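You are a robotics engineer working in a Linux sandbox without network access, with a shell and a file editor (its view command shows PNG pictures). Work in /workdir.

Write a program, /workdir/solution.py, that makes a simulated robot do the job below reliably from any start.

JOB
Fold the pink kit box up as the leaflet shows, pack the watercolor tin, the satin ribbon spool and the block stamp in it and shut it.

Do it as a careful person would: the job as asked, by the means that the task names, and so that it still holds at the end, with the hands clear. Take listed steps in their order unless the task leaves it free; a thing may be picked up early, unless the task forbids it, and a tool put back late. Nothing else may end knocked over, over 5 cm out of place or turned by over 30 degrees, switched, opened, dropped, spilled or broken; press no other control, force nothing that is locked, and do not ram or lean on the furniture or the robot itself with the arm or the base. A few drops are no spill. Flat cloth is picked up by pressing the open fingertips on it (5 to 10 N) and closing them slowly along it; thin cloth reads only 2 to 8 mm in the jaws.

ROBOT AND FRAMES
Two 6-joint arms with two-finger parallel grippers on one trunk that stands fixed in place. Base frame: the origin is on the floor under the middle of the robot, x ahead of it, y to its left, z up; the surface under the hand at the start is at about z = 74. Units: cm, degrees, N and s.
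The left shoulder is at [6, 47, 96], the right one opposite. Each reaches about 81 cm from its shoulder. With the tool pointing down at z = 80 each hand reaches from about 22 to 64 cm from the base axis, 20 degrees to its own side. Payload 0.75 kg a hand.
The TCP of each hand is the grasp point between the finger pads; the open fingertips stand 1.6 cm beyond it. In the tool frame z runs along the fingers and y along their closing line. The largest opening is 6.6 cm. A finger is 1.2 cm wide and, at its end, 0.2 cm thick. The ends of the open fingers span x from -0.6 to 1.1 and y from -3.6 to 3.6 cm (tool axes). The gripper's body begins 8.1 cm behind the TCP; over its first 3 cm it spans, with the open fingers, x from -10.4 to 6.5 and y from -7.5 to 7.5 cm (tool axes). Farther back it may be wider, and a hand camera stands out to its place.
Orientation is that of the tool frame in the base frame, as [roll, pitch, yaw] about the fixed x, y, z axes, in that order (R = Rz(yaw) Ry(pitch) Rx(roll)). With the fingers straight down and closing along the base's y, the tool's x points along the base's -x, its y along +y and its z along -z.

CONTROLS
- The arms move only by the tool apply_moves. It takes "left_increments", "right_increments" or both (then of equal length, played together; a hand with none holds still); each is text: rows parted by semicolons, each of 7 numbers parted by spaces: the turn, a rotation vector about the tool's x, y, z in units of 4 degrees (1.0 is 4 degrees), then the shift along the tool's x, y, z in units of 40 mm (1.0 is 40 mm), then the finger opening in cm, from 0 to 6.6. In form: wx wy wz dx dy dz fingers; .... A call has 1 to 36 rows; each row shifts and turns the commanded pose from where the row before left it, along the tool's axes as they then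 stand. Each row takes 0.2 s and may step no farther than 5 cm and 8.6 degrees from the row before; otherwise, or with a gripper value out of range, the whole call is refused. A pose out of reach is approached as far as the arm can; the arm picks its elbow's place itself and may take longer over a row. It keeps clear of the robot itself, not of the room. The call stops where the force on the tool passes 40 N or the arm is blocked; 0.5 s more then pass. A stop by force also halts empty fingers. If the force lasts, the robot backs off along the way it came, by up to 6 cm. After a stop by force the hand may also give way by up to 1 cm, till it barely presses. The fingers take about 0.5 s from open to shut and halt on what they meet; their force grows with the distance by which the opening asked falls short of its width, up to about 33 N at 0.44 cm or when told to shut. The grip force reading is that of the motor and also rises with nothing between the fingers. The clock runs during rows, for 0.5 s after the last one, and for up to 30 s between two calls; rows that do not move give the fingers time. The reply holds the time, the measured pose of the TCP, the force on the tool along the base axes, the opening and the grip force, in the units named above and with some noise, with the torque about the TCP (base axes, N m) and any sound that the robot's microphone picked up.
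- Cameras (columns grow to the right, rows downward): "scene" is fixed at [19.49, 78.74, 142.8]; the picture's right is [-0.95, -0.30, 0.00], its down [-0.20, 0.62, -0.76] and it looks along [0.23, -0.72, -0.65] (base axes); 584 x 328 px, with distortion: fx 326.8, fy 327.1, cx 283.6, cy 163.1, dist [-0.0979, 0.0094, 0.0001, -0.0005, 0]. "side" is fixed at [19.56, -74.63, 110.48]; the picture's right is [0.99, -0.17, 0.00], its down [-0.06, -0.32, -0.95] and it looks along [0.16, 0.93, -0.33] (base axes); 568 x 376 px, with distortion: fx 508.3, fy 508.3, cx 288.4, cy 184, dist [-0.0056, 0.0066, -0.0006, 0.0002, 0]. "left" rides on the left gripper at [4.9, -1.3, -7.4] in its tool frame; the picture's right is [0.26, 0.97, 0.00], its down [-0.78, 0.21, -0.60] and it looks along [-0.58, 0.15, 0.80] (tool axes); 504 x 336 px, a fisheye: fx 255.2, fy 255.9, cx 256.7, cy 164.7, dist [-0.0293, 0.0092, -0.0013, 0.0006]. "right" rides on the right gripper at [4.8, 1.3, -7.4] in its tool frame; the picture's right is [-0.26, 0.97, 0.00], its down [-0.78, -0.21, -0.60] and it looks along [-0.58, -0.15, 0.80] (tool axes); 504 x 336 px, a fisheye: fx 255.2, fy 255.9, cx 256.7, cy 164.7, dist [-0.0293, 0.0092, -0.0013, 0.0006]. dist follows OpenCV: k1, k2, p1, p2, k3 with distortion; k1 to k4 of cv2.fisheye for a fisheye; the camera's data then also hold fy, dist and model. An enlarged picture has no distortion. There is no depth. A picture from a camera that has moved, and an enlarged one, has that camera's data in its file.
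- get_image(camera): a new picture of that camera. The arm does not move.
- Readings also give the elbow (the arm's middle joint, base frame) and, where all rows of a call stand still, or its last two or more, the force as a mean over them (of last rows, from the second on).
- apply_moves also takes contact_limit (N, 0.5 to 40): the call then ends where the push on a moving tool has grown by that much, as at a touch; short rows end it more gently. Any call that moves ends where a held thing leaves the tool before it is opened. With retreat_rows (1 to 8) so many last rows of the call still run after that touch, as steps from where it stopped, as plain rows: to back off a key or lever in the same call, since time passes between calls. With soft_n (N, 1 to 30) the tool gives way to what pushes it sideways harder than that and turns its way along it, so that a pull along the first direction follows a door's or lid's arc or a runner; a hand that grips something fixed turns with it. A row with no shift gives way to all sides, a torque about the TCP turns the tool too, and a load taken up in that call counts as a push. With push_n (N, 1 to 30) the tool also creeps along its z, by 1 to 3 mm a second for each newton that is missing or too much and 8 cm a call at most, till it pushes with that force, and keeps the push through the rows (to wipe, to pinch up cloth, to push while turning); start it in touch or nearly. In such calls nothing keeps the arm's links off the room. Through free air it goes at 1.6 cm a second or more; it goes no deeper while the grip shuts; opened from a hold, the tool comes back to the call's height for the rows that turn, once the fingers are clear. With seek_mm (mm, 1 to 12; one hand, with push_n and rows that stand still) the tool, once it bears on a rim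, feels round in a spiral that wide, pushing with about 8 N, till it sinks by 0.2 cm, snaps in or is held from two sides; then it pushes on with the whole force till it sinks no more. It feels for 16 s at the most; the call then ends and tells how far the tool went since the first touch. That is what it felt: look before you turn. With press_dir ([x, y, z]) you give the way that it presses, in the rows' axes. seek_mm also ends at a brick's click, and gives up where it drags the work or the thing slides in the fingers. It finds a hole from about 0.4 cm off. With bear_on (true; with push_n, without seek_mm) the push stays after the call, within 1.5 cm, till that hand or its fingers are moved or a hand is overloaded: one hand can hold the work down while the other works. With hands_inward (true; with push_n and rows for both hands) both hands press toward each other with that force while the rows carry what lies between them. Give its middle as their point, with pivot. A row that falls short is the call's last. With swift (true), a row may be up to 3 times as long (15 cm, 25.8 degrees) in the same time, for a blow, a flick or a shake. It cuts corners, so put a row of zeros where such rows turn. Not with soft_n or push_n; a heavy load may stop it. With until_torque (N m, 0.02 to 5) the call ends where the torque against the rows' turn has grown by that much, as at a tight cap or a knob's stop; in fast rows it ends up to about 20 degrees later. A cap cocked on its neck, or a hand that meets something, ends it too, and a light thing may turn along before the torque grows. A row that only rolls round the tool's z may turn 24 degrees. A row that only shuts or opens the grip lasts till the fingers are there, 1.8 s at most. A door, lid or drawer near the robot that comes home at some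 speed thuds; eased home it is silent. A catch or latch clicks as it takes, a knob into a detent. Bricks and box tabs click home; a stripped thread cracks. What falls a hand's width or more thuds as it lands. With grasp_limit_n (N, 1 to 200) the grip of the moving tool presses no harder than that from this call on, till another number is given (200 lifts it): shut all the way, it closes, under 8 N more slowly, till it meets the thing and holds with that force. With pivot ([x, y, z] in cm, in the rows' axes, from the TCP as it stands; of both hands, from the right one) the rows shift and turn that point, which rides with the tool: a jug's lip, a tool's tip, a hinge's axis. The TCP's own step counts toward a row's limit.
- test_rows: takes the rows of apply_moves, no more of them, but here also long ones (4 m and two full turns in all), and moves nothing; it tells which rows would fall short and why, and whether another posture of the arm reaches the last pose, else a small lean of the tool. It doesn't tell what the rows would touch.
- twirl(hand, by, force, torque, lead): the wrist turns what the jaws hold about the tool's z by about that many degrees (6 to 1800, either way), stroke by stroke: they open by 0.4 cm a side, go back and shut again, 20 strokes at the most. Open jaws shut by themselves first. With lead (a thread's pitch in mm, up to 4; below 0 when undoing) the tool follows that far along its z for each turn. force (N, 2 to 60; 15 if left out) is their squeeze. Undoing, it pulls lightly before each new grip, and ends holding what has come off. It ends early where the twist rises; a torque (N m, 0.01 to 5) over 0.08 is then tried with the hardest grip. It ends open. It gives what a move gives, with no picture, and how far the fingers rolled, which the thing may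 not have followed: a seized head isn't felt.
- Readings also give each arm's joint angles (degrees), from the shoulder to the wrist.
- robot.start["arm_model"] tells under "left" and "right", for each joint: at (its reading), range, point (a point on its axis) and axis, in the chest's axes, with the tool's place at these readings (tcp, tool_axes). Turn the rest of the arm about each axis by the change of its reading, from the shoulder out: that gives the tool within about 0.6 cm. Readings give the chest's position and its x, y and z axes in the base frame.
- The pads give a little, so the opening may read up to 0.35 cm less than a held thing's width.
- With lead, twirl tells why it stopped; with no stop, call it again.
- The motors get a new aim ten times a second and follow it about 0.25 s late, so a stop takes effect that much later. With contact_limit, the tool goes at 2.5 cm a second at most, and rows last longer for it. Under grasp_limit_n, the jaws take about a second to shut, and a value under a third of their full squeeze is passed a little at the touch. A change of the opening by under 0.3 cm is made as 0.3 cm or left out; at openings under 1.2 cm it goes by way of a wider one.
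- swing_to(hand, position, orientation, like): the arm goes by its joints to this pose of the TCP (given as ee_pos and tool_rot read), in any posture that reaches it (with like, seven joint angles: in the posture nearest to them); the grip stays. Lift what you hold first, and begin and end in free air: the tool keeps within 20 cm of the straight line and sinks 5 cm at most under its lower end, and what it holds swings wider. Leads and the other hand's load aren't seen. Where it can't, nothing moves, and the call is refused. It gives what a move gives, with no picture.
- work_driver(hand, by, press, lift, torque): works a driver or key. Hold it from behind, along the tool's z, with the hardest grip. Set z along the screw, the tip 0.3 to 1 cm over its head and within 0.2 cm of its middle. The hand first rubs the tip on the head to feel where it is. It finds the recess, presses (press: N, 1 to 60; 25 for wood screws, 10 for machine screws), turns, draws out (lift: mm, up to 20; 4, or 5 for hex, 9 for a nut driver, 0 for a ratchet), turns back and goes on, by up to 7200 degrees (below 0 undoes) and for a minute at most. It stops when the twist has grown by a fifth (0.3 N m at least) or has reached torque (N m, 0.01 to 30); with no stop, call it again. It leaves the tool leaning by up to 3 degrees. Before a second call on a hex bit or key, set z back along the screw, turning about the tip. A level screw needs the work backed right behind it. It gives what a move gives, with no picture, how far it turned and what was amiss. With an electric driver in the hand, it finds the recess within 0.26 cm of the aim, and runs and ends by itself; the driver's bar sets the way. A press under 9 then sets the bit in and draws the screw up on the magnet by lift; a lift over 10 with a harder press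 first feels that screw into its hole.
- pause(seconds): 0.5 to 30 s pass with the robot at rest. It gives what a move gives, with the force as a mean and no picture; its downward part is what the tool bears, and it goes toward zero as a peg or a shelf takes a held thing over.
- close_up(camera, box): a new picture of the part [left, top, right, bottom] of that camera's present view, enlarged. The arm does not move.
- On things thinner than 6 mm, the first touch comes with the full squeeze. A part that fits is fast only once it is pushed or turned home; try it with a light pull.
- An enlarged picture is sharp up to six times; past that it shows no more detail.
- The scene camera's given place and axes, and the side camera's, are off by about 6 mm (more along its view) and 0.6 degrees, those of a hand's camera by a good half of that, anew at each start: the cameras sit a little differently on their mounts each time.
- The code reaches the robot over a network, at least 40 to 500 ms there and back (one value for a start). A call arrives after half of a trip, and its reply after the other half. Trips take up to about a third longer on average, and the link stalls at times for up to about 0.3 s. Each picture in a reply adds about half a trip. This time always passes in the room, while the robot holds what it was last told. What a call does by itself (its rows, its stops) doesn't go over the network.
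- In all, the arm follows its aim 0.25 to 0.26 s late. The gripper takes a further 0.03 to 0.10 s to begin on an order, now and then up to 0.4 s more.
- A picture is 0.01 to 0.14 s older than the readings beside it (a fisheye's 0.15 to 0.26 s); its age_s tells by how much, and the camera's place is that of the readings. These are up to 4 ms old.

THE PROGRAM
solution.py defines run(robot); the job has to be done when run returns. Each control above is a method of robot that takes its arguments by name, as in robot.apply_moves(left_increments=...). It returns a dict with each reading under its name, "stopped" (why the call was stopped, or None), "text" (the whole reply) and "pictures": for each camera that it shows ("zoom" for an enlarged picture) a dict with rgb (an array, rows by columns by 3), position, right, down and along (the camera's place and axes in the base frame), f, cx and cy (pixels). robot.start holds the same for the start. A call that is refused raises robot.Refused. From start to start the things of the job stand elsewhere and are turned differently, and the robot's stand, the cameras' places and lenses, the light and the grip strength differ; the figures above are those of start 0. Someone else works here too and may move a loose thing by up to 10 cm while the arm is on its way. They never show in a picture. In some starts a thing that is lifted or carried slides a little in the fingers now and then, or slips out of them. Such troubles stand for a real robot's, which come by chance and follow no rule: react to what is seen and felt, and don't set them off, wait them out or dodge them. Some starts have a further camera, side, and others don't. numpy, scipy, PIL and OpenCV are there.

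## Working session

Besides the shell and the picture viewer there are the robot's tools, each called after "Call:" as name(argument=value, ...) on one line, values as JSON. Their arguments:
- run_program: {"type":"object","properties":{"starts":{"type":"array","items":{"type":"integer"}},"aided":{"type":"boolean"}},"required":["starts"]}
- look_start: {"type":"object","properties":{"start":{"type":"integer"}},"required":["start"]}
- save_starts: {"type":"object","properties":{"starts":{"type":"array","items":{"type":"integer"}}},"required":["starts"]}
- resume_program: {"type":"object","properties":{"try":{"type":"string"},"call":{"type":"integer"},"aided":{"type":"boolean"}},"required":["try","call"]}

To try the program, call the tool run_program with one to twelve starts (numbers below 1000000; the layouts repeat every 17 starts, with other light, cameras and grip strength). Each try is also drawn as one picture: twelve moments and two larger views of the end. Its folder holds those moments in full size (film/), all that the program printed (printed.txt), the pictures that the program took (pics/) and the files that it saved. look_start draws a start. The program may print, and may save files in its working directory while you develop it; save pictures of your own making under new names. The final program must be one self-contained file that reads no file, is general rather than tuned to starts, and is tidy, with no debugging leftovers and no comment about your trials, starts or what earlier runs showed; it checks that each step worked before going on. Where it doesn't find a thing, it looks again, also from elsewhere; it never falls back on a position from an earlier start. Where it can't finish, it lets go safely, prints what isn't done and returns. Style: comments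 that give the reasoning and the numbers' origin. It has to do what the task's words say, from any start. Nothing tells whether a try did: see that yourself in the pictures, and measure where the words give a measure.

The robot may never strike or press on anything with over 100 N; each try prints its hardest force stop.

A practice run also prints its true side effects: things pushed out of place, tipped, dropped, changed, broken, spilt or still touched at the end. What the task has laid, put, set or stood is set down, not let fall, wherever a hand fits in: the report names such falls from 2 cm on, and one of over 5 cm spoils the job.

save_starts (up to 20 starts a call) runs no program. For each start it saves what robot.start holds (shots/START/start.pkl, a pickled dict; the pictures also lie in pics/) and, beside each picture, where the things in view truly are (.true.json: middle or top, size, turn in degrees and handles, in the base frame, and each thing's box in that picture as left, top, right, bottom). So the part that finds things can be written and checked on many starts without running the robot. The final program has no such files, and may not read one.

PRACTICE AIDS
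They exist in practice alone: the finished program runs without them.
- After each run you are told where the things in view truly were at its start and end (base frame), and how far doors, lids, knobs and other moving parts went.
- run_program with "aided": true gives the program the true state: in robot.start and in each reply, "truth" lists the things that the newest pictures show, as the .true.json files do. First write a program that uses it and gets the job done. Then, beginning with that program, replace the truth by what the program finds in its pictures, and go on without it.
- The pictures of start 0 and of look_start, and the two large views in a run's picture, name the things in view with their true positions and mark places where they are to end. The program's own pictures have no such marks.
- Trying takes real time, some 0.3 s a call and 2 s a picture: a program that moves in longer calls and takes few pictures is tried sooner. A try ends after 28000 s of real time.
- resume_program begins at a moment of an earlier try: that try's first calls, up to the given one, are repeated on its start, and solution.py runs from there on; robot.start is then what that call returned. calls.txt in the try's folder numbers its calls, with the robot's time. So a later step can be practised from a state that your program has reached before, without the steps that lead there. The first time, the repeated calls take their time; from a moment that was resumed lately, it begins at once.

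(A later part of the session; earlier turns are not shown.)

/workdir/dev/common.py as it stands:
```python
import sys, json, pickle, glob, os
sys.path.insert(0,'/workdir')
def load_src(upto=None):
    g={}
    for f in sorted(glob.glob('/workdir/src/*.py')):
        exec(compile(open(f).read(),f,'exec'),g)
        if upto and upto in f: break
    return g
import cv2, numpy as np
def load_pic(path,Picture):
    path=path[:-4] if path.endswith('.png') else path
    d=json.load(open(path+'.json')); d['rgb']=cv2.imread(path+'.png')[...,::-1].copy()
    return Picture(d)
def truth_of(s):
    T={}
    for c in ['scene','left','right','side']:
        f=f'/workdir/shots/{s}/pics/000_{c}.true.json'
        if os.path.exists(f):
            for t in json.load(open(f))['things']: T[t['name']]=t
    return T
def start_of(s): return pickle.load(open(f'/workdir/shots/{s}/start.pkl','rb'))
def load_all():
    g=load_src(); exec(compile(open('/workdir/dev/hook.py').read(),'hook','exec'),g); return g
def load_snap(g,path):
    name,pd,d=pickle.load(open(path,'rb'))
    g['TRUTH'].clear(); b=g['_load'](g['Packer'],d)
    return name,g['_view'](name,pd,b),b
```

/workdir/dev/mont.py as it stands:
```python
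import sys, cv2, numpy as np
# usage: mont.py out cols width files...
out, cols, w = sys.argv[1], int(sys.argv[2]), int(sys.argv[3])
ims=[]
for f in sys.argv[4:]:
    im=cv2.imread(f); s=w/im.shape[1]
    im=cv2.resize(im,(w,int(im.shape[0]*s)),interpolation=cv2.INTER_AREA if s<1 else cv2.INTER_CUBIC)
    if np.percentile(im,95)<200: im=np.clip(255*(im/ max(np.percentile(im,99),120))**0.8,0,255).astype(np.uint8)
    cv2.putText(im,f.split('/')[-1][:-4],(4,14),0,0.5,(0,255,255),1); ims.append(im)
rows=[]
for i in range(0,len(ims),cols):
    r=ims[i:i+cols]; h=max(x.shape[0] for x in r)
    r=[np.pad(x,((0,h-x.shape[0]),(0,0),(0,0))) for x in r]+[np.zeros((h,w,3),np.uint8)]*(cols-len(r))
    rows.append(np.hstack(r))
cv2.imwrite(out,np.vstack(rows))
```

```bash
cd /workdir; cat dev/z1.py dev/hook.py dev/dry.py
```

```text
DRY = 'DRY' in globals() and DRY
class Dev(Job):
    def note(self, *words):
        if DRY: return
        if words[0] == 'tip': self.tips = getattr(self, 'tips', []); t = '(%.2f %.2f)' % words[2:]; self.tips += [t] * (t not in self.tips[-1:])
        if words[0] == 'pinch': print('    ', *self.tips); self.tips = []
        if words[1] is None: return
        if words[1] == 'tabs': return wall(self, words[0]) if 'rim' in TRUTH else 0
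        if SNAPS and re.search(SNAPS, '%s %s' % words[:2]):
            pts = [[u, v, z] for u in (-13, 13) for v in (-20, 14) for z in (0, 10)]
            if words[1] in ('flap', 'wingL', 'wingR', 'back'): pts = [[u, v, z] for u in (-14, 14) for v in (-9, 30) for z in (0, 18)]
            if words[1] == 'lid': pts = [[u, v, z] for u in (-10, 10) for v in (-11, 11) for z in (0, 16)]
            snap(self, CAM if CAM in self.first else 'scene', words[0], pts)
        print('   .', *words, tr())
    def withdraw(self):
        print('   TROUBLE at call', self.ncall, tr())
        for a in self.arms.values(): print('  ', a.side, 'tip', tip_in_box(self, a), 'gap', a.opening, 'F', a.force, 'q', np.round(a.q))
        for c in self.first: snap(self, c, 'trouble')
        super().withdraw()
    def picture(self, name):
        v = super().picture(name); v.file = self.ncall, name; return v
    def zoom(self, name, points):
        v = super().zoom(name, points); v.file = self.ncall, 'zoom'; return v
    def seen(self, views, best):
        _os.makedirs('s', exist_ok=True); d = _dump(self); d['first'] = {}
        _pk.dump(([{k: x for k, x in _slim(v).items()} for v in views], d), open('s/%03d_see.pk' % self.ncall, 'wb')) if KEEP else 0
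        if 'pink kit box' not in TRUTH: return print('   see[%d] %.2f' % (self.ncall, best.share()), best.box[:2, 3], round(yaw_of(best.box), 1), ' '.join('%s=%d' % (n, a) for n, a in best.angles.items() if abs(a - self.__dict__.setdefault('was', {}).get(n, 0)) > 4 and not self.was.update({n: a})))
        t = TRUTH['pink kit box']; p = best.box; e = np.r_[p[:2, 3] - t['centre'][:2], wrap(yaw_of(p) - t['yaw'])]
        bad = ['%s %.0f not %.0f' % (n, a, TRUTH[n]['now']) for n, a in best.angles.items() if n in TRUTH and 'old' not in TRUTH[n] and abs(a - TRUTH[n]['now']) > 5]
        news = tr().split('tilt')[1][3:]; jump = np.abs(e - getattr(self, 'err', e * 0)); self.err = e
        if bad or news and KEEP or best.share() < 0.8 or max(jump[:2]) > 0.25 or jump[2] > 1.5:
            print('   see[%d] %.2f' % (self.ncall, best.share()), t['centre'][:2], t['yaw'], 'err', e, news, '!!' * bool(bad), ', '.join(bad))
    def spotted(self, name, found):
        t = TRUTH.get(name); s, p = found[0] if found else (0, None)
        e = None if p is None or t is None else np.r_[p[:2, 3] - t['centre'][:2], wrap(yaw_of(p) - t['yaw'], 180) * (name != SPOOL)]
        if s < 0.8 or e is not None and (max(abs(e[:2])) > 0.5 or abs(e[2]) > 4): print('   spot[%d] %s %.2f' % (self.ncall, name[-5:], s), e, t and t['centre'])
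    def move_thing(self, arm, name, grip, width, goal):
        a = self.things[name][:2, 3]; r = super().move_thing(arm, name, grip, width, goal)
        t = TRUTH.get(name); print('   move', arm.side, name[-5:], a, 'lean %.0f' % np.degrees(np.arccos(-grip[2, 2])), '->', goal[:2, 3], round(wrap(yaw_of(goal), 180)), t and (t['centre'], t['yaw'], t['tilt']), r); return r
    def draw_near(self, arm, name):
        a = self.things[name][:2, 3]; super().draw_near(arm, name); t = TRUTH.get(name)
        print('   draw', arm.side, name[-5:], a, '->', self.things[name][:2, 3], t and (t['centre'], t['yaw']))
if DRY:
    class Dev(Dev):
        def see(self, *a, **k): pass
        def picture(self, name): return self.first[name]
        def zoom(self, name, points): return self.first[name]
        def map_table(self, view): self.table += 1
        def spot(self, name, arm, foot): return True
        def press_rim(self, arm): super().press_rim(arm); self.heard = 'click'
        def check_grip(self, *a): pass
        def candidates(self, name, *a):
            t = TRUTH[name]; self.things[name] = flat_pose(*t['centre'][:2], 74, t['yaw']); return [(1, self.things[name])]
def run(robot):
    if FROM: b = restore(Dev, robot, *FROM)
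    else: _truth(robot.start); b = Dev(robot)
    stages(b, [(f.__name__, f) for _, f in b.steps()], FROM and FROM[1], TO)


# ======== development harness ========
import pickle as _pk, os as _os, glob as _gl, time as _tm
np.set_printoptions(linewidth=200, suppress=True, precision=2)
TRUTH = {}
if 'DRY' not in globals() and 'load_all' not in globals() and _os.getcwd().startswith('/workdir/runs'):
    _print = print
    def print(*a, **k):
        with open('log.txt', 'a') as f: _print(*a, file=f)
SHORT = {'left side': 'sideL', 'right side': 'sideR', 'left front ear': 'frontearL', 'right front ear': 'frontearR',
         'left back ear': 'backearL', 'right back ear': 'backearR', 'front wall': 'front', 'wall top': 'rim',
         'inner wall': 'inner', 'back wall': 'back', 'lid': 'lid', 'left lid wing': 'wingL', 'right lid wing': 'wingR', 'lid flap': 'flap'}
def _truth(reply):
    if reply.get('truth'):
        for t in TRUTH.values(): t['old'] = True
        for t in reply['truth']:
            n = t['name']; TRUTH[SHORT.get(n[13:], n) if n.startswith('pink kit box ') else n] = t
_said = {}
def _news(n):
    v = TRUTH[n]['now']
    if abs(v - _said.get(n, 0)) < 0.7: return False
    _said[n] = v; return True
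def tr(*names):
    b = TRUTH.get('pink kit box')
    return ('box %s %s tilt %s ' % (b['centre'], b['yaw'], b['tilt']) if b else '') + ' '.join('%s=%s%s' % (n, TRUTH[n]['now'], '?' * ('old' in TRUTH[n])) for n in HINGES if n in TRUTH and _news(n))
_call = Bot.call
def _dev_call(self, name, **kw):
    r = _call(self, name, **kw); _truth(r); self.ncall = getattr(self, 'ncall', 0) + 1
    self.time = r.get('time_s', getattr(self, 'time', 0))
    for line in r.get('text', '').split('\n'):
        if name not in ('get_image', 'close_up') and line and not re.match('left|right|chest|time_s|stop', line): print('   [%d] %s' % (self.ncall, line[:150]))
    if r.get('stopped'): print('   [%d] STOP %s' % (self.ncall, r['stopped'][:90]), r.get('left_force'), r.get('right_force'))
    return r
Bot.call = _dev_call
def _dump(b):
    d = {k: v for k, v in b.__dict__.items() if k not in ('robot', 'arms', 'left', 'right', 'track', 'first')}
    arms = {s: {k: (v.__dict__ if k == 'chain' else v) for k, v in a.__dict__.items()} for s, a in b.arms.items()}
    return dict(bot=d, arms=arms, track={k: v for k, v in b.track.__dict__.items() if k != 'arms'}, first={k: _slim(v) for k, v in b.first.items()}, truth=dict(TRUTH))
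def _make(cls, d):
    o = cls.__new__(cls); o.__dict__.update(d); return o
def _slim(v):
    return {k: x for k, x in v.__dict__.items() if k not in ('pink', 'tint', 'robot', 'wood')}
def _view(name, d, b):
    v = _make(View, d); v.name = name; v.classify()
    if name in b.arms and not hasattr(v, 'basis'): a = b.arms[name]; v.read, v.basis = a.read, a.offset_basis(a.q)
    return v
def _load(cls, s, robot=None):
    b = _make(cls, s['bot']); b.robot = robot; b.heard = ''; b.__dict__.setdefault('tries', Counter()); b.__dict__.setdefault('packed', set())
    b.arms = {k: _make(Arm, dict(v, chain=_make(Chain, v['chain']))) for k, v in s['arms'].items()}
    b.left, b.right = b.arms['left'], b.arms['right']
    b.track = _make(Tracker, dict(s['track'], arms=b.arms)); b.first = {k: _view(k, v, b) for k, v in s['first'].items()}
    TRUTH.update(s['truth'])
    return b
def mark(b, name):
    _pk.dump(_dump(b), open('st_%s.pkl' % name, 'wb')); print('MARK %s call %d t=%.1f' % (name, getattr(b, 'ncall', 0), getattr(b, 'time', 0)), tr())
def restore(cls, robot, run, name):
    b = _load(cls, _pk.load(open('/workdir/runs/%s/st_%s.pkl' % (run, name), 'rb')), robot); return b
def tip_in_box(b, arm, finger=0.0):
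    return apply(inv(b.track.box) @ arm.true(), TIP + finger * Y)
def snap(b, name, label, pts=None):
    pts = [[u, v, z] for u in (-15, 15) for v in (-15, 15) for z in (0, 9)] if pts is None else pts
    pic = b.picture(name) if name in b.arms else b.zoom(name, apply(b.track.box, pts))
    keep(b, name, pic, label); return pic
def keep(b, name, pic, label):
    _os.makedirs('s', exist_ok=True); f = 's/%03d_%s_%s' % (getattr(b, 'ncall', 0), label, name)
    cv2.imwrite(f + '.png', pic.rgb[..., ::-1])
    d = _dump(b); d['first'] = {}
    _pk.dump((name, _slim(pic), d), open(f + '.pkl', 'wb'))
_restore0 = restore
def restore(cls, robot, run, name):
    b = _restore0(cls, robot, run, name)
    for a in b.arms.values():
        if not hasattr(a, 'load'): a.load, a.lead = np.zeros(6), np.zeros(6)
    return b

def sync(b, picture=True):
    """Box pose and folds from the truth."""
    if 'DRY' in globals(): return
    if picture:
        late = b.track.angles['inner'] > 80
        keep(b, 'scene', b.zoom('scene', apply(b.track.box, [[u, v, z] for u in (-16, 16) for v in ((6, 34) if late else (-21, 34)) for z in (0, 16 if late else 9)])), 'sync')
    for n in HINGES:
        if n in TRUTH and 'old' not in TRUTH[n]: b.track.expect_fold(n, TRUTH[n]['now'], 0.3)
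    t = TRUTH['pink kit box']; i = b.track.at['box'].start; yaw = t['yaw']
    for n in ('lid', 'inner', 'back'):
        if n in TRUTH and 'old' not in TRUTH[n]:
            d = np.array(TRUTH[n]['centre'][:2]) - t['centre'][:2]
            if np.linalg.norm(d) > 10:
                y2 = wrap(np.degrees(np.arctan2(d[1], d[0])) - 90, 180); yaw = np.clip(y2, yaw - 0.5, yaw + 0.5); break
    for k, v, sd in ((0, t['centre'][0], 0.05), (1, t['centre'][1], 0.05), (5, yaw, 0.3)): b.track.reset(i + k, v, sd)
def stages(b, steps, first=None, last=None):
    names = [n for n, _ in steps]
    for n, f in steps[(names.index(first) + 1 if first else 0):(names.index(last) + 1 if last else None)]:
        if globals().get('DRY'): f()
        elif not b.attempt(f): return print('GAVE UP', n, tr())
        mark(b, n)
def restore_at(cls, robot, run, pkl):
    s = _pk.load(open(_gl.glob('/workdir/runs/%s/s/%s*.pkl' % (run, pkl))[0], 'rb'))[2]
    s['first'] = _pk.load(open(_gl.glob('/workdir/runs/%s/st_*.pkl' % run)[0], 'rb'))['first']
    return _load(cls, s, robot)
def wall(b, label):
    f, r, i = (TRUTH[n]['now'] for n in ('front', 'rim', 'inner'))
    tab = apply(panel_frames(dict(b.track.angles, front=f, rim=r, inner=i))['inner'], (0, -20.87, 0))
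    print('   %-10s %.1f %.1f %.1f tab' % (label, f, r, i), tab[1:], 'tip', tip_in_box(b, b.right), 'gap', b.right.opening, 'Fz', b.right.force[2])
"""Dry run of solution.py: perfect arms, no pictures. Reports reach use and clearances."""
import sys, os, pickle, inspect, numpy as np
sys.path.insert(0, '/workdir/dev'); from body import *
from scipy.spatial import cKDTree
os.makedirs('/tmp/dry', exist_ok=True); os.chdir('/tmp/dry')
g = {'__name__': 'dry', 'DRY': True}; exec(compile(open('/workdir/solution.py').read(), 'solution.py', 'exec'), g)
Bot, Arm, apply = g['Bot'], g['Arm'], g['apply']
stat = {'t': 0, 'calls': 0}
SHEET = {}; SWEPT = {}
for n, p in g['PANELS'].items():
    lo, hi = p.outline.min(0), p.outline.max(0)
    P = np.stack(np.meshgrid(*[np.linspace(a + .01, b - .01, int((b - a) / 0.7) + 2) for a, b in zip(lo, hi)]), -1).reshape(-1, 2)
    P = P[g['in_polygon'](p.outline, P)]; SHEET[n] = np.c_[P, 0 * P[:, 0]]
def cloud(a):
    T = a.true(); pts = a.chain.links(a.q)[1]
    return apply(T, BODY), apply(T, fingers(a.gap)), np.linspace(pts[2], pts[4], 12)
def play(self, *paths, free=True, **kw):
    n = max(len(p.rows) for p in paths); stat['t'] += n * 0.2 + 0.8; stat['calls'] += 1
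    where = '/'.join('%s:%d' % (f.function, f.lineno) for f in inspect.stack()[1:3][::-1])
    for p in paths: p.wait(n - len(p.rows))
    fr = g['panel_frames'](self.track.angles); names = sum([[k] * len(v) for k, v in SHEET.items()], [])
    box = cKDTree(np.vstack([apply(self.track.box @ fr[k], v) for k, v in SHEET.items()]))
    worst = {}
    def flag(key, value, limit, text):
        if value < limit and value < worst.get(key, (1e9,))[0]: worst[key] = (value, text)
    for i in range(n):
        for p in paths:
            a = p.arm; q0 = a.q_wish.copy()
            try: a.row(*p.rows[i])
            except g['Trouble'] as e: print('  XX', where, 'row', i, e, np.round(a.q)); raise
            a.q = a.q_wish.copy(); a.read = a.chain.fk(a.q); a.opening = a.gap
            t = '%s row %d/%d q %s' % (a.side, i, n, np.round(a.q))
            flag('limit', np.minimum(a.q - a.chain.lo, a.chain.hi - a.q).min(), 4, t); flag('elbow', a.q[2], 30, t); flag('step', -np.abs(a.q - q0).max(), -22, t)
            body, fing, fore = cloud(a)
            SWEPT.setdefault((where.split(':')[0], a.side), []).append(apply(g['inv'](self.track.box), np.vstack([body, fing] + [fore + 3 * d for d in np.vstack([np.eye(3), -np.eye(3)])])))
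            flag('table', body[:, 2].min() - 74, 2, t)
            flag('platform', np.hypot(np.maximum(body[:, 0] - 17, 0), np.maximum(body[:, 2] - 83, 0)).min(), 2, t)
            d, k = box.query(body); flag('box', d.min(), 1.2, names[k[d.argmin()]] + ' ' + t)
        (b1, f1, e1), (b2, f2, e2) = cloud(self.left), cloud(self.right)
        h1, h2 = np.vstack([b1, f1]), np.vstack([b2, f2]); t2 = cKDTree(h2)
        flag('hands', min(t2.query(h1)[0].min(), t2.query(e1)[0].min() - 3, cKDTree(h1).query(e2)[0].min() - 3), 3, 'row %d/%d' % (i, n))
    for p in paths: p.arm.touching = not free
    for k, (v, t) in worst.items():
      if k not in SKIP: print('  !! %s %s %.1f %s' % (where, k, v, t))
    return {}
Bot.play = play
Bot.settle = lambda self, arm, pose=None, **k: pose is None or play(self, g['Path'](arm).to(pose))
Bot.call = lambda *a, **k: {}
g['snap'] = lambda *a, **k: None; g['mark'] = lambda *a, **k: None; g['DRY'] = True
class R: start = None
if len(sys.argv) > 1: R.start = pickle.load(open('/workdir/shots/%s/start.pkl' % sys.argv[1], 'rb'))
g['print'] = print if os.environ.get('V') else lambda *a, **k: None
from common import truth_of
R.start['truth'] = list(truth_of(sys.argv[1]).values())
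SKIP = os.environ.get('SKIP', 'box').split(',')
try: g['run'](R()); print('dry ok: %d moves, %.0f s' % (stat['calls'], stat['t']))
except g['Trouble'] as e: print('dry trouble', e)
pickle.dump(SWEPT, open('/tmp/dry/swept.pkl', 'wb'))
```

```bash
cd /workdir; cat > dev/strip.py <<'E'
"""Final program: the sources without the development hooks."""
import glob, re
s = ''.join(open(f).read() for f in sorted(glob.glob('/workdir/src/*.py')))
s = re.sub(r'\n    def (note|seen|spotted)\(self.*\):\n        pass\n', '', s)
s = re.sub(r'^ +self\.(note|seen|spotted)\(.*\)\n', '', s, flags=re.M)
open('/workdir/solution.py', 'w').write(s)
E
cat > build.sh <<'E'
#!/bin/bash
# usage: build.sh [dev files...]   (no arguments: the final program)
cd /workdir; if [ $# -gt 0 ]; then cat src/*.py dev/hook.py "$@" > solution.py; else python3 dev/strip.py; fi
python3 -m py_compile solution.py && rm -rf __pycache__
E
./build.sh; wc solution.py; grep -nE "note|seen\(|spotted" solution.py; python3 -m pyflakes solution.py 2>&1 | head; cp solution.py keep/final_a.py
```

```text
  2054  13204 103697 solution.py
python3.13: No module named pyflakes
```

Call:
run_program(starts=[204,205,206,207])

```text
start 204: the program ran to its end; ended at 1185 s after 587 calls; force stops 4, the hardest at 40 N; side effects: none; picture: runs/092_start204/film.png
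truly, at the start (base frame, cm): pink kit box middle [34.3, 12.3, 74.1], turned 0.0 degrees; watercolor tin middle [30.4, -16.0, 74.8], turned 59.0 degrees; pink kit box inside top [34.3, 12.5, 74.3], turned 0.0 degrees; satin ribbon spool middle [50.9, -9.6, 74.8], turned -133.0 degrees; block stamp middle [52.4, -24.3, 74.8], turned -85.0 degrees; pink kit box back wall middle [34.3, 23.1, 74.1], turned to -0.0 degrees (shut 90.0, open 0.0); pink kit box left side middle [22.5, 12.3, 74.1], turned to -0.0 degrees (shut 90.0, open 0.0); pink kit box front wall middle [34.3, 1.5, 74.1], turned to -0.0 degrees (shut 90.0, open 0.0); pink kit box left back ear middle [22.5, 22.6, 74.1], turned to 0.0 degrees (shut 90.0, open 0.0); pink kit box right side middle [46.1, 12.3, 74.1], turned to -0.0 degrees (shut 90.0, open 0.0); pink kit box left front ear middle [22.5, 2.0, 74.1], turned to -0.0 degrees (shut 90.0, open 0.0); pink kit box wall top middle [34.3, -2.0, 74.1], turned to -0.0 degrees (shut 90.0, open 0.0); pink kit box right back ear middle [46.1, 22.6, 74.1], turned to 0.0 degrees (shut 90.0, open 0.0); pink kit box right front ear middle [46.1, 2.1, 74.1], turned to -0.0 degrees (shut 90.0, open 0.0); pink kit box inner wall middle [34.3, -5.4, 74.1], turned to -0.0 degrees (shut 90.0, open 0.0); pink kit box lid middle [34.3, 33.4, 74.1], turned to -0.0 degrees (shut 90.0, open 0.0)
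truly, at the end (base frame, cm): pink kit box middle [41.3, -8.0, 74.1], turned -1.0 degrees; watercolor tin middle [38.5, -6.3, 75.1], turned 88.0 degrees; pink kit box inside top [41.3, -7.8, 74.3], turned -1.0 degrees; satin ribbon spool middle [44.5, -3.7, 75.1], turned -64.0 degrees; block stamp middle [44.5, -10.9, 75.1], turned -92.0 degrees; pink kit box wall top middle [41.1, -15.3, 80.4], turned to 90.8 degrees (shut 90.0, open 0.0); pink kit box front wall middle [41.1, -15.6, 77.3], turned to 89.6 degrees (shut 90.0, open 0.0); pink kit box inner wall middle [41.1, -14.9, 77.3], turned to 88.6 degrees (shut 90.0, open 0.0); pink kit box lid flap middle [41.7, 8.5, 92.5], turned to 87.6 degrees (shut 90.0, open 0.0); pink kit box left side middle [32.6, -7.7, 77.3], turned to 90.6 degrees (shut 90.0, open 0.0); pink kit box left lid wing middle [33.5, 5.8, 86.3], turned to 92.8 degrees (shut 90.0, open 0.0); pink kit box lid middle [41.6, 7.5, 84.9], turned to 19.0 degrees (shut 90.0, open 0.0); pink kit box right side middle [49.8, -8.2, 77.3], turned to 90.9 degrees (shut 90.0, open 0.0); pink kit box left back ear middle [35.8, -0.4, 77.3], turned to 87.4 degrees (shut 90.0, open 0.0); pink kit box right lid wing middle [50.1, 5.4, 86.3], turned to 82.8 degrees (shut 90.0, open 0.0); pink kit box right back ear middle [47.1, -0.7, 77.3], turned to 87.7 degrees (shut 90.0, open 0.0)
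truly, parts that move: pink kit box back wall turns from 90 (shut) to 0 (open) degrees: -0 at the start, -1.9 to 90.5 on the way, 43.8 at the end; pink kit box left side turns from 90 (shut) to 0 (open) degrees: -0 at the start, -0.1 to 160 on the way, 90.6 at the end; pink kit box front wall turns from 90 (shut) to 0 (open) degrees: -0 at the start, -0.1 to 90.4 on the way, 89.6 at the end; pink kit box left back ear turns from 90 (shut) to 0 (open) degrees: 0 at the start, -74.4 to 150.6 on the way, 87.4 at the end; pink kit box right side turns from 90 (shut) to 0 (open) degrees: -0 at the start, -0 to 160.8 on the way, 90.9 at the end; pink kit box left front ear turns from 90 (shut) to 0 (open) degrees: -0 at the start, -74.5 to 153.5 on the way, 89.6 at the end; pink kit box wall top turns from 90 (shut) to 0 (open) degrees: -0 at the start, -0 to 97.5 on the way, 90.8 at the end; pink kit box right back ear turns from 90 (shut) to 0 (open) degrees: 0 at the start, -77.2 to 151.4 on the way, 87.7 at the end
Trouble: a move was stopped: stopped in row 2 (right hand): the force on the tool passed its limit at 40 N (the readings are from after the stop); the commanded pose is now the measured one
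Trouble: a move was stopped: stopped in row 2 (right hand): the force on the tool passed its limit at 40 N (the readings are from after the stop); the commanded pose is now the measured one
Trouble: a move was stopped: stopped in row 2 (right hand): the force on the tool passed its limit at 40 N (the readings are from after the stop); the commanded pose is now the measured one
Trouble: a move was stopped: stopped in row 2 (right hand): the force on the tool passed its limit at 40 N (the readings are from after the stop); the commanded pose is now the measured one
Not done: shut the lid

start 205: the program ran to its end; ended at 1113 s after 459 calls; force stops 0; side effects: none; picture: runs/092_start205/film.png
truly, at the start (base frame, cm): pink kit box middle [37.3, 11.4, 74.1], turned -25.0 degrees; watercolor tin middle [34.4, -20.7, 74.8], turned 73.0 degrees; pink kit box inside top [37.4, 11.6, 74.3], turned -25.0 degrees; satin ribbon spool middle [57.6, -26.6, 74.8], turned 1.0 degrees; block stamp middle [44.9, -19.6, 74.8], turned 173.0 degrees; pink kit box front wall middle [32.8, 1.6, 74.1], turned to -0.0 degrees (shut 90.0, open 0.0); pink kit box left side middle [26.6, 16.4, 74.1], turned to -0.0 degrees (shut 90.0, open 0.0); pink kit box left front ear middle [22.3, 7.0, 74.1], turned to -0.0 degrees (shut 90.0, open 0.0); pink kit box wall top middle [31.3, -1.6, 74.1], turned to -0.0 degrees (shut 90.0, open 0.0); pink kit box back wall middle [41.8, 21.3, 74.1], turned to -0.0 degrees (shut 90.0, open 0.0); pink kit box right side middle [48.0, 6.5, 74.1], turned to -0.0 degrees (shut 90.0, open 0.0); pink kit box left back ear middle [30.9, 25.7, 74.1], turned to 0.0 degrees (shut 90.0, open 0.0); pink kit box inner wall middle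 [29.9, -4.7, 74.1], turned to -0.0 degrees (shut 90.0, open 0.0); pink kit box right front ear middle [43.7, -2.8, 74.1], turned to -0.0 degrees (shut 90.0, open 0.0); pink kit box right back ear middle [52.3, 15.8, 74.1], turned to 0.0 degrees (shut 90.0, open 0.0); pink kit box lid middle [46.1, 30.6, 74.1], turned to -0.0 degrees (shut 90.0, open 0.0)
truly, at the end (base frame, cm): pink kit box middle [38.9, -3.8, 74.1], turned 1.0 degrees; watercolor tin middle [36.3, -3.5, 75.1], turned 92.0 degrees; pink kit box inside top [38.9, -3.6, 74.3], turned 1.0 degrees; satin ribbon spool middle [41.7, -0.3, 75.1], turned 75.0 degrees; block stamp middle [42.0, -6.4, 75.1], turned -88.0 degrees; pink kit box wall top middle [39.1, -11.1, 80.5], turned to 87.0 degrees (shut 90.0, open 0.0); pink kit box left front ear middle [33.5, -11.3, 77.2], turned to 89.6 degrees (shut 90.0, open 0.0); pink kit box front wall middle [39.1, -11.5, 77.3], turned to 89.6 degrees (shut 90.0, open 0.0); pink kit box lid flap middle [39.1, -10.3, 77.7], turned to 87.8 degrees (shut 90.0, open 0.0); pink kit box inner wall middle [39.1, -10.7, 77.4], turned to 92.4 degrees (shut 90.0, open 0.0); pink kit box right front ear middle [44.8, -11.0, 77.3], turned to 89.6 degrees (shut 90.0, open 0.0); pink kit box lid middle [38.9, -3.1, 80.4], turned to 92.0 degrees (shut 90.0, open 0.0); pink kit box left lid wing middle [30.9, -3.6, 78.1], turned to 94.1 degrees (shut 90.0, open 0.0); pink kit box left side middle [30.3, -4.0, 77.3], turned to 91.2 degrees (shut 90.0, open 0.0); pink kit box right lid wing middle [46.9, -3.2, 78.1], turned to 95.5 degrees (shut 90.0, open 0.0); pink kit box right side middle [47.5, -3.6, 77.3], turned to 90.8 degrees (shut 90.0, open 0.0)
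truly, parts that move: pink kit box front wall turns from 90 (shut) to 0 (open) degrees: -0 at the start, -0 to 90.5 on the way, 89.6 at the end; pink kit box left side turns from 90 (shut) to 0 (open) degrees: -0 at the start, -0 to 160.2 on the way, 91.2 at the end; pink kit box left front ear turns from 90 (shut) to 0 (open) degrees: -0 at the start, -75.2 to 151.5 on the way, 89.6 at the end; pink kit box wall top turns from 90 (shut) to 0 (open) degrees: -0 at the start, -0 to 97.4 on the way, 87 at the end; pink kit box back wall turns from 90 (shut) to 0 (open) degrees: -0 at the start, -2 to 90.4 on the way, 88 at the end; pink kit box right side turns from 90 (shut) to 0 (open) degrees: -0 at the start, -0 to 160.7 on the way, 90.8 at the end; pink kit box left back ear turns from 90 (shut) to 0 (open) degrees: 0 at the start, -72.5 to 152.9 on the way, 89.5 at the end; pink kit box inner wall turns from 90 (shut) to 0 (open) degrees: -0 at the start, -0 to 108.9 on the way, 92.4 at the end
The box is packed and shut.

start 206: the program crashed; ended at 287 s after 173 calls; force stops 0; side effects: none; picture: runs/092_start206/film.png
truly, at the start (base frame, cm): pink kit box middle [40.9, 20.8, 74.1], turned 12.0 degrees; watercolor tin middle [52.5, -16.2, 74.8], turned -168.0 degrees; pink kit box inside top [40.9, 21.0, 74.3], turned 12.0 degrees; satin ribbon spool middle [45.8, -6.5, 74.8], turned 116.0 degrees; block stamp middle [63.5, 11.0, 74.8], turned -95.0 degrees; pink kit box left side middle [29.3, 18.4, 74.1], turned to -0.0 degrees (shut 90.0, open 0.0); pink kit box back wall middle [38.8, 31.4, 74.1], turned to -0.0 degrees (shut 90.0, open 0.0); pink kit box left back ear middle [27.3, 28.5, 74.1], turned to 0.0 degrees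 (shut 90.0, open 0.0); pink kit box front wall middle [43.1, 10.2, 74.1], turned to -0.0 degrees (shut 90.0, open 0.0); pink kit box left front ear middle [31.4, 8.4, 74.1], turned to -0.0 degrees (shut 90.0, open 0.0); pink kit box wall top middle [43.8, 6.8, 74.1], turned to -0.0 degrees (shut 90.0, open 0.0); pink kit box right side middle [52.5, 23.2, 74.1], turned to -0.0 degrees (shut 90.0, open 0.0); pink kit box right back ear middle [50.4, 33.2, 74.1], turned to 0.0 degrees (shut 90.0, open 0.0); pink kit box inner wall middle [44.5, 3.4, 74.1], turned to -0.0 degrees (shut 90.0, open 0.0); pink kit box right front ear middle [54.5, 13.1, 74.1], turned to -0.0 degrees (shut 90.0, open 0.0); pink kit box lid middle [36.7, 41.5, 74.1], turned to -0.0 degrees (shut 90.0, open 0.0)
truly, at the end (base frame, cm): pink kit box middle [40.2, 21.7, 74.2], turned 13.0 degrees; watercolor tin middle [46.8, -24.3, 74.8], turned -150.0 degrees; pink kit box inside top [40.1, 21.8, 74.3], turned 13.0 degrees; satin ribbon spool middle [49.8, -34.1, 74.8], turned 116.0 degrees; block stamp middle [59.5, 7.6, 75.8], turned -107.0 degrees; pink kit box back wall middle [37.7, 32.2, 74.2], turned to -0.0 degrees (shut 90.0, open 0.0); pink kit box left back ear middle [26.3, 28.9, 74.2], turned to 0.0 degrees (shut 90.0, open 0.0); pink kit box left side middle [28.7, 18.9, 74.2], turned to 0.0 degrees (shut 90.0, open 0.0); pink kit box lid middle [35.3, 42.2, 74.2], turned to 0.0 degrees (shut 90.0, open 0.0); pink kit box left lid wing middle [24.9, 40.1, 74.1], turned to -0.0 degrees (shut 90.0, open 0.0); pink kit box right back ear middle [49.3, 34.3, 74.2], turned to 0.0 degrees (shut 90.0, open 0.0); pink kit box right side middle [51.7, 24.4, 74.2], turned to -0.0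 degrees (shut 90.0, open 0.0); pink kit box right lid wing middle [45.5, 45.0, 74.2], turned to 0.0 degrees (shut 90.0, open 0.0); pink kit box left front ear middle [31.0, 9.0, 74.2], turned to 0.0 degrees (shut 90.0, open 0.0); pink kit box front wall middle [42.6, 11.1, 74.2], turned to 0.0 degrees (shut 90.0, open 0.0); pink kit box lid flap middle [33.1, 51.8, 74.2], turned to 0.0 degrees (shut 90.0, open 0.0)
truly, parts that move: pink kit box left side turns from 90 (shut) to 0 (open) degrees: -0 at the start, -0 to -0 on the way, 0 at the end; pink kit box back wall turns from 90 (shut) to 0 (open) degrees: -0 at the start, -0 to -0 on the way, -0 at the end; pink kit box left back ear turns from 90 (shut) to 0 (open) degrees: 0 at the start, 0 to 0 on the way, 0 at the end; pink kit box front wall turns from 90 (shut) to 0 (open) degrees: -0 at the start, -0 to -0 on the way, 0 at the end; pink kit box left front ear turns from 90 (shut) to 0 (open) degrees: -0 at the start, -0 to -0 on the way, 0 at the end; pink kit box wall top turns from 90 (shut) to 0 (open) degrees: -0 at the start, -0 to -0 on the way, 0 at the end; pink kit box right side turns from 90 (shut) to 0 (open) degrees: -0 at the start, -0 to -0 on the way, -0 at the end; pink kit box right back ear turns from 90 (shut) to 0 (open) degrees: 0 at the start, 0 to 0 on the way, 0 at the end
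Trouble: the block stamp is not to be found
Traceback (most recent call last):
  File "solution.py", line 2052, in run
    while steps and job.attempt(steps[0][1]):
                    ~~~~~~~~~~~^^^^^^^^^^^^^
  File "solution.py", line 2038, in attempt
    if (not tries or self.went_well(self.take_stock)) and self.went_well(step):
                                                          ~~~~~~~~~~~~~~^^^^^^
  File "solution.py", line 1112, in went_well
    action(*arguments)
    ~~~~~~^^^^^^^^^^^^
  File "solution.py", line 1883, in make_ready
    self.lay_out(-1)
    ~~~~~~~~~~~~^^^^
  File "solution.py", line 1863, in lay_out
    self.clear_way([blend(start, goal, s) for s in np.linspace(0, 1, 7)] + [FOR_FOLDING])
    ~~~~~~~~~~~~~~^^^^^^^^^^^^^^^^^^^^^^^^^^^^^^^^^^^^^^^^^^^^^^^^^^^^^^^^^^^^^^^^^^^^^^^
  File "solution.py", line 1766, in clear_way
    name = min(filter(misplaced, SIZE), key=lambda n: far(self.things[n]), default=None)
  File "solution.py", line 1764, in misplaced
    return in_the_way(name, self.things[name], boxes) or far(self.things[name]) > 71
                            ~~~~~~~~~~~^^^^^^
KeyError: 'block stamp'

start 207: the program ran to its end; ended at 987 s after 435 calls; force stops 0; side effects: none; picture: runs/092_start207/film.png
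truly, at the start (base frame, cm): pink kit box middle [39.8, 20.7, 74.1], turned -6.0 degrees; watercolor tin middle [38.8, -8.5, 74.8], turned 122.0 degrees; pink kit box inside top [39.8, 20.9, 74.3], turned -6.0 degrees; satin ribbon spool middle [57.6, -9.4, 74.8], turned -13.0 degrees; block stamp middle [33.0, -29.0, 74.8], turned 132.0 degrees; pink kit box front wall middle [38.7, 10.0, 74.1], turned to -0.0 degrees (shut 90.0, open 0.0); pink kit box wall top middle [38.3, 6.5, 74.1], turned to -0.0 degrees (shut 90.0, open 0.0); pink kit box left side middle [28.1, 22.0, 74.1], turned to -0.0 degrees (shut 90.0, open 0.0); pink kit box left front ear middle [27.0, 11.8, 74.1], turned to -0.0 degrees (shut 90.0, open 0.0); pink kit box inner wall middle [38.0, 3.1, 74.1], turned to -0.0 degrees (shut 90.0, open 0.0); pink kit box right side middle [51.6, 19.5, 74.1], turned to -0.0 degrees (shut 90.0, open 0.0); pink kit box right front ear middle [50.5, 9.3, 74.1], turned to -0.0 degrees (shut 90.0, open 0.0); pink kit box back wall middle [41.0, 31.5, 74.1], turned to -0.0 degrees (shut 90.0, open 0.0); pink kit box left back ear middle [29.2, 32.2, 74.1], turned to 0.0 degrees (shut 90.0, open 0.0); pink kit box right back ear middle [52.6, 29.7, 74.1], turned to 0.0 degrees (shut 90.0, open 0.0); pink kit box lid middle [42.1, 41.7, 74.1], turned to 0.0 degrees (shut 90.0, open 0.0)
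truly, at the end (base frame, cm): pink kit box middle [38.7, -3.7, 74.1], turned 1.0 degrees; watercolor tin middle [36.0, -3.7, 75.1], turned 91.0 degrees; pink kit box inside top [38.7, -3.5, 74.3], turned 1.0 degrees; satin ribbon spool middle [41.5, -0.2, 75.1], turned 57.0 degrees; block stamp middle [41.9, -6.6, 75.1], turned -89.0 degrees; pink kit box wall top middle [38.8, -11.0, 80.5], turned to 84.8 degrees (shut 90.0, open 0.0); pink kit box left front ear middle [33.2, -11.1, 77.2], turned to 89.6 degrees (shut 90.0, open 0.0); pink kit box front wall middle [38.8, -11.4, 77.3], turned to 89.6 degrees (shut 90.0, open 0.0); pink kit box inner wall middle [38.8, -10.6, 77.4], turned to 94.5 degrees (shut 90.0, open 0.0); pink kit box lid flap middle [38.8, -10.2, 77.7], turned to 87.7 degrees (shut 90.0, open 0.0); pink kit box right front ear middle [44.5, -10.9, 77.2], turned to 89.6 degrees (shut 90.0, open 0.0); pink kit box lid middle [38.7, -3.0, 80.4], turned to 92.2 degrees (shut 90.0, open 0.0); pink kit box left lid wing middle [30.7, -3.4, 78.0], turned to 92.9 degrees (shut 90.0, open 0.0); pink kit box left side middle [30.2, -3.8, 77.3], turned to 91.2 degrees (shut 90.0, open 0.0); pink kit box right lid wing middle [46.9, -3.2, 78.0], turned to 90.3 degrees (shut 90.0, open 0.0); pink kit box right side middle [47.3, -3.6, 77.3], turned to 91.2 degrees (shut 90.0, open 0.0)
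truly, parts that move: pink kit box front wall turns from 90 (shut) to 0 (open) degrees: -0 at the start, -0.1 to 90.5 on the way, 89.6 at the end; pink kit box wall top turns from 90 (shut) to 0 (open) degrees: -0 at the start, -0 to 97.2 on the way, 84.8 at the end; pink kit box left side turns from 90 (shut) to 0 (open) degrees: -0 at the start, -0 to 160.3 on the way, 91.2 at the end; pink kit box left front ear turns from 90 (shut) to 0 (open) degrees: -0 at the start, -75.6 to 152.7 on the way, 89.6 at the end; pink kit box inner wall turns from 90 (shut) to 0 (open) degrees: -0 at the start, -0 to 109.6 on the way, 94.5 at the end; pink kit box right side turns from 90 (shut) to 0 (open) degrees: -0 at the start, -0 to 160.9 on the way, 91.2 at the end; pink kit box right front ear turns from 90 (shut) to 0 (open) degrees: -0 at the start, -77.3 to 151.7 on the way, 89.6 at the end; pink kit box back wall turns from 90 (shut) to 0 (open) degrees: -0 at the start, -1.9 to 90.4 on the way, 88 at the end
The box is packed and shut.
```

View /workdir/runs/092_start206/film.png

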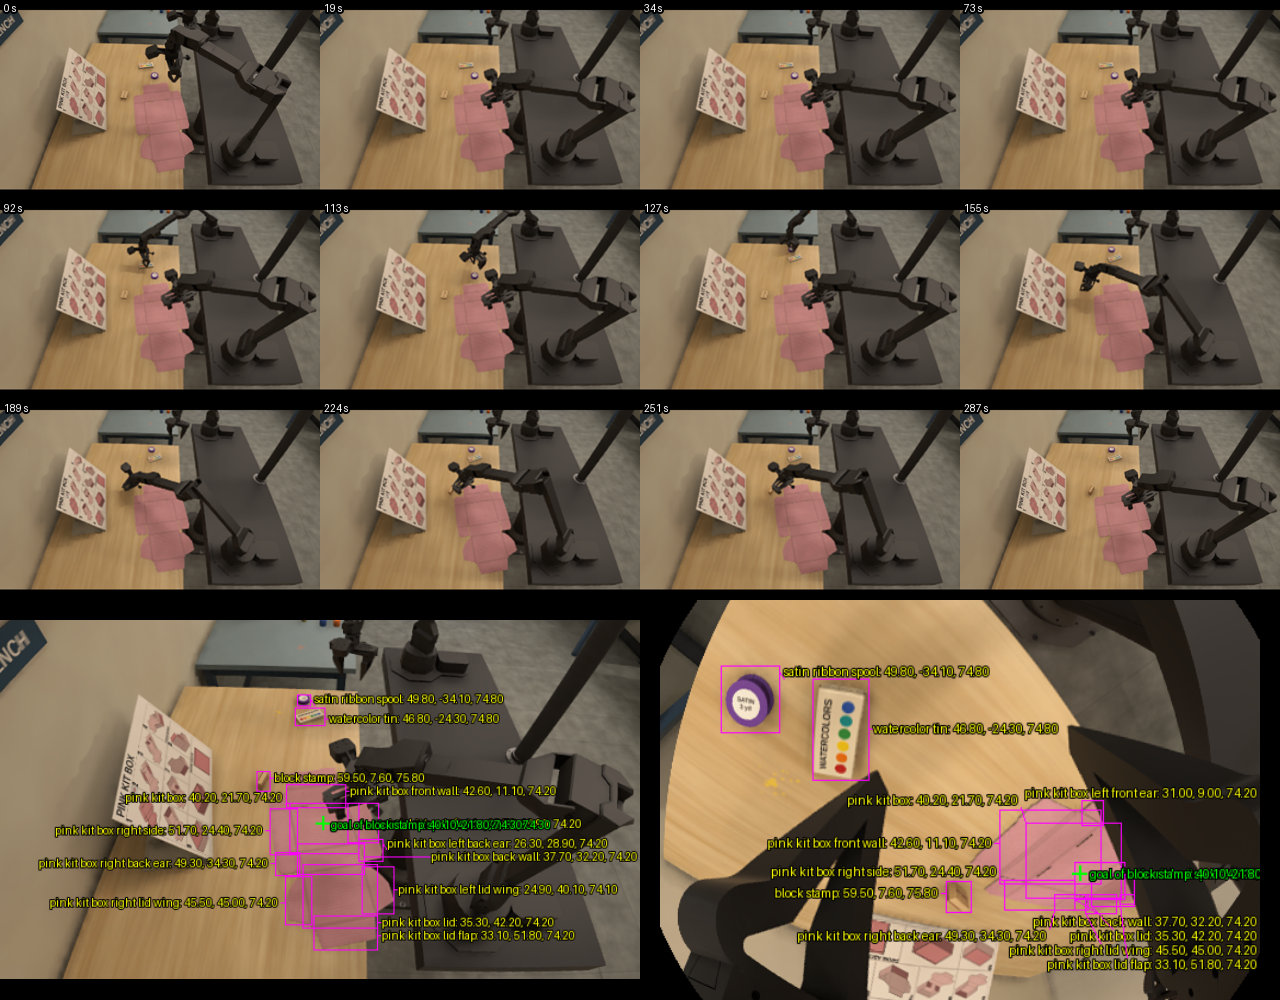

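```bash
cd /workdir; cat dev/pic.py; sed -n 95,175p runs/092_start206/calls.txt | cut -c1-110; ls runs/092_start206/pics | tail -40 | tr '\n' ' '
```

```text
import sys, os
# pic.py run call... -> file names of the pictures taken at these calls
run=sys.argv[1]; L=[l.split() for l in open(f'/workdir/runs/{run}/calls.txt') if l[:1].isdigit()]
calls=[int(l[0]) for l in L if l[3] in ('get_image','close_up')]
files=sorted([f for f in os.listdir(f'/workdir/runs/{run}/pics') if f.endswith('.png') and not f.startswith('000')], key=lambda f:int(f.split('_')[0]))
m=dict(zip(calls,files[-len(calls):]))
print(' '.join(f'/workdir/runs/{run}/pics/'+m[int(c)] for c in sys.argv[2:]))
95 161.5 s apply_moves
96 163.5 s apply_moves
97 163.5 s get_image
98 165.9 s apply_moves
99 165.9 s get_image
100 168.4 s apply_moves
101 168.5 s get_image
102 171.2 s apply_moves
103 171.2 s get_image
104 171.3 s close_up
105 171.4 s close_up
106 171.6 s get_image
107 179.1 s apply_moves
108 182.5 s apply_moves
109 182.6 s get_image
110 184.4 s apply_moves
111 184.4 s get_image
112 187.9 s apply_moves
113 188.9 s apply_moves
114 189.8 s apply_moves
115 190.8 s apply_moves
116 191.9 s apply_moves
117 197.9 s apply_moves
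118 199.9 s apply_moves
119 200.0 s get_image
120 203.6 s apply_moves
121 205.6 s apply_moves
122 205.6 s get_image
123 207.9 s apply_moves
124 207.9 s get_image
125 210.4 s apply_moves
126 210.4 s get_image
127 213.2 s apply_moves
128 213.2 s get_image
129 213.3 s close_up
130 213.5 s close_up
131 213.6 s get_image
132 220.4 s apply_moves
133 223.6 s apply_moves
134 223.7 s get_image
135 228.1 s apply_moves
136 231.1 s apply_moves
137 231.2 s get_image
138 233.4 s apply_moves
139 233.5 s get_image
140 236.2 s apply_moves
141 236.2 s get_image
142 239.1 s apply_moves
143 239.2 s get_image
144 239.3 s close_up
145 239.4 s close_up
146 239.5 s get_image
147 247.6 s apply_moves
148 250.8 s apply_moves
149 250.9 s get_image
150 255.1 s apply_moves
151 257.5 s apply_moves
152 257.6 s get_image
153 259.9 s apply_moves
154 259.9 s get_image
155 262.8 s apply_moves
156 262.9 s get_image
157 265.8 s apply_moves
158 265.8 s get_image
159 265.9 s close_up
160 266.0 s close_up
161 266.1 s get_image
162 272.2 s apply_moves
163 275.5 s apply_moves
164 275.5 s get_image
165 277.0 s apply_moves
166 279.4 s apply_moves
167 281.8 s apply_moves
168 283.6 s apply_moves
169 286.8 s apply_moves
170 286.9 s close_up
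171 287.0 s close_up
172 287.1 s get_image
173 287.2 s get_image
162_right.json 162_right.png 164_right.json 164_right.png 167_right.json 167_right.png 169_right.json 169_right.png 170_zoom.json 170_zoom.png 171_zoom.json 171_zoom.png 172_left.json 172_left.png 176_left.json 176_left.png 179_right.json 179_right.png 181_right.json 181_right.png 183_right.json 183_right.png 186_right.json 186_right.png 187_zoom.json 187_zoom.png 188_zoom.json 188_zoom.png 189_left.json 189_left.png 192_left.json 192_left.png 199_zoom.json 199_zoom.png 200_zoom.json 200_zoom.png 201_left.json 201_left.png 202_right.json 202_right.png 
```

```bash
cd /workdir; sed -n 78,96p runs/092_start206/calls.txt | tr '\n' ';'; C=$(awk '$1>=80 && $1<=120 && $4=="get_image" {print $1}' runs/092_start206/calls.txt | tr '\n' ' '); echo $C; python3 dev/pic.py 092_start206 $C | tr ' ' '\n' | xargs -n1 basename | tr '\n' ' '; python3 dev/mont.py /tmp/m.png 4 380 $(python3 dev/pic.py 092_start206 $C)
```

```text
78 125.8 s apply_moves;79 127.3 s apply_moves;80 130.2 s apply_moves;81 132.2 s apply_moves;82 132.2 s get_image;83 135.6 s apply_moves;84 138.8 s apply_moves;85 138.8 s get_image;86 142.6 s apply_moves;87 142.7 s get_image;88 144.7 s apply_moves;89 145.7 s apply_moves;90 147.1 s apply_moves;91 151.6 s apply_moves;92 154.6 s apply_moves;93 157.1 s apply_moves;94 157.1 s get_image;95 161.5 s apply_moves;96 163.5 s apply_moves;82 85 87 94 97 99 101 103 106 109 111 119
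098_right.png 102_left.png 104_left.png 113_left.png 117_right.png 119_right.png 121_right.png 123_right.png 126_left.png 130_left.png 132_left.png 142_left.png 
```

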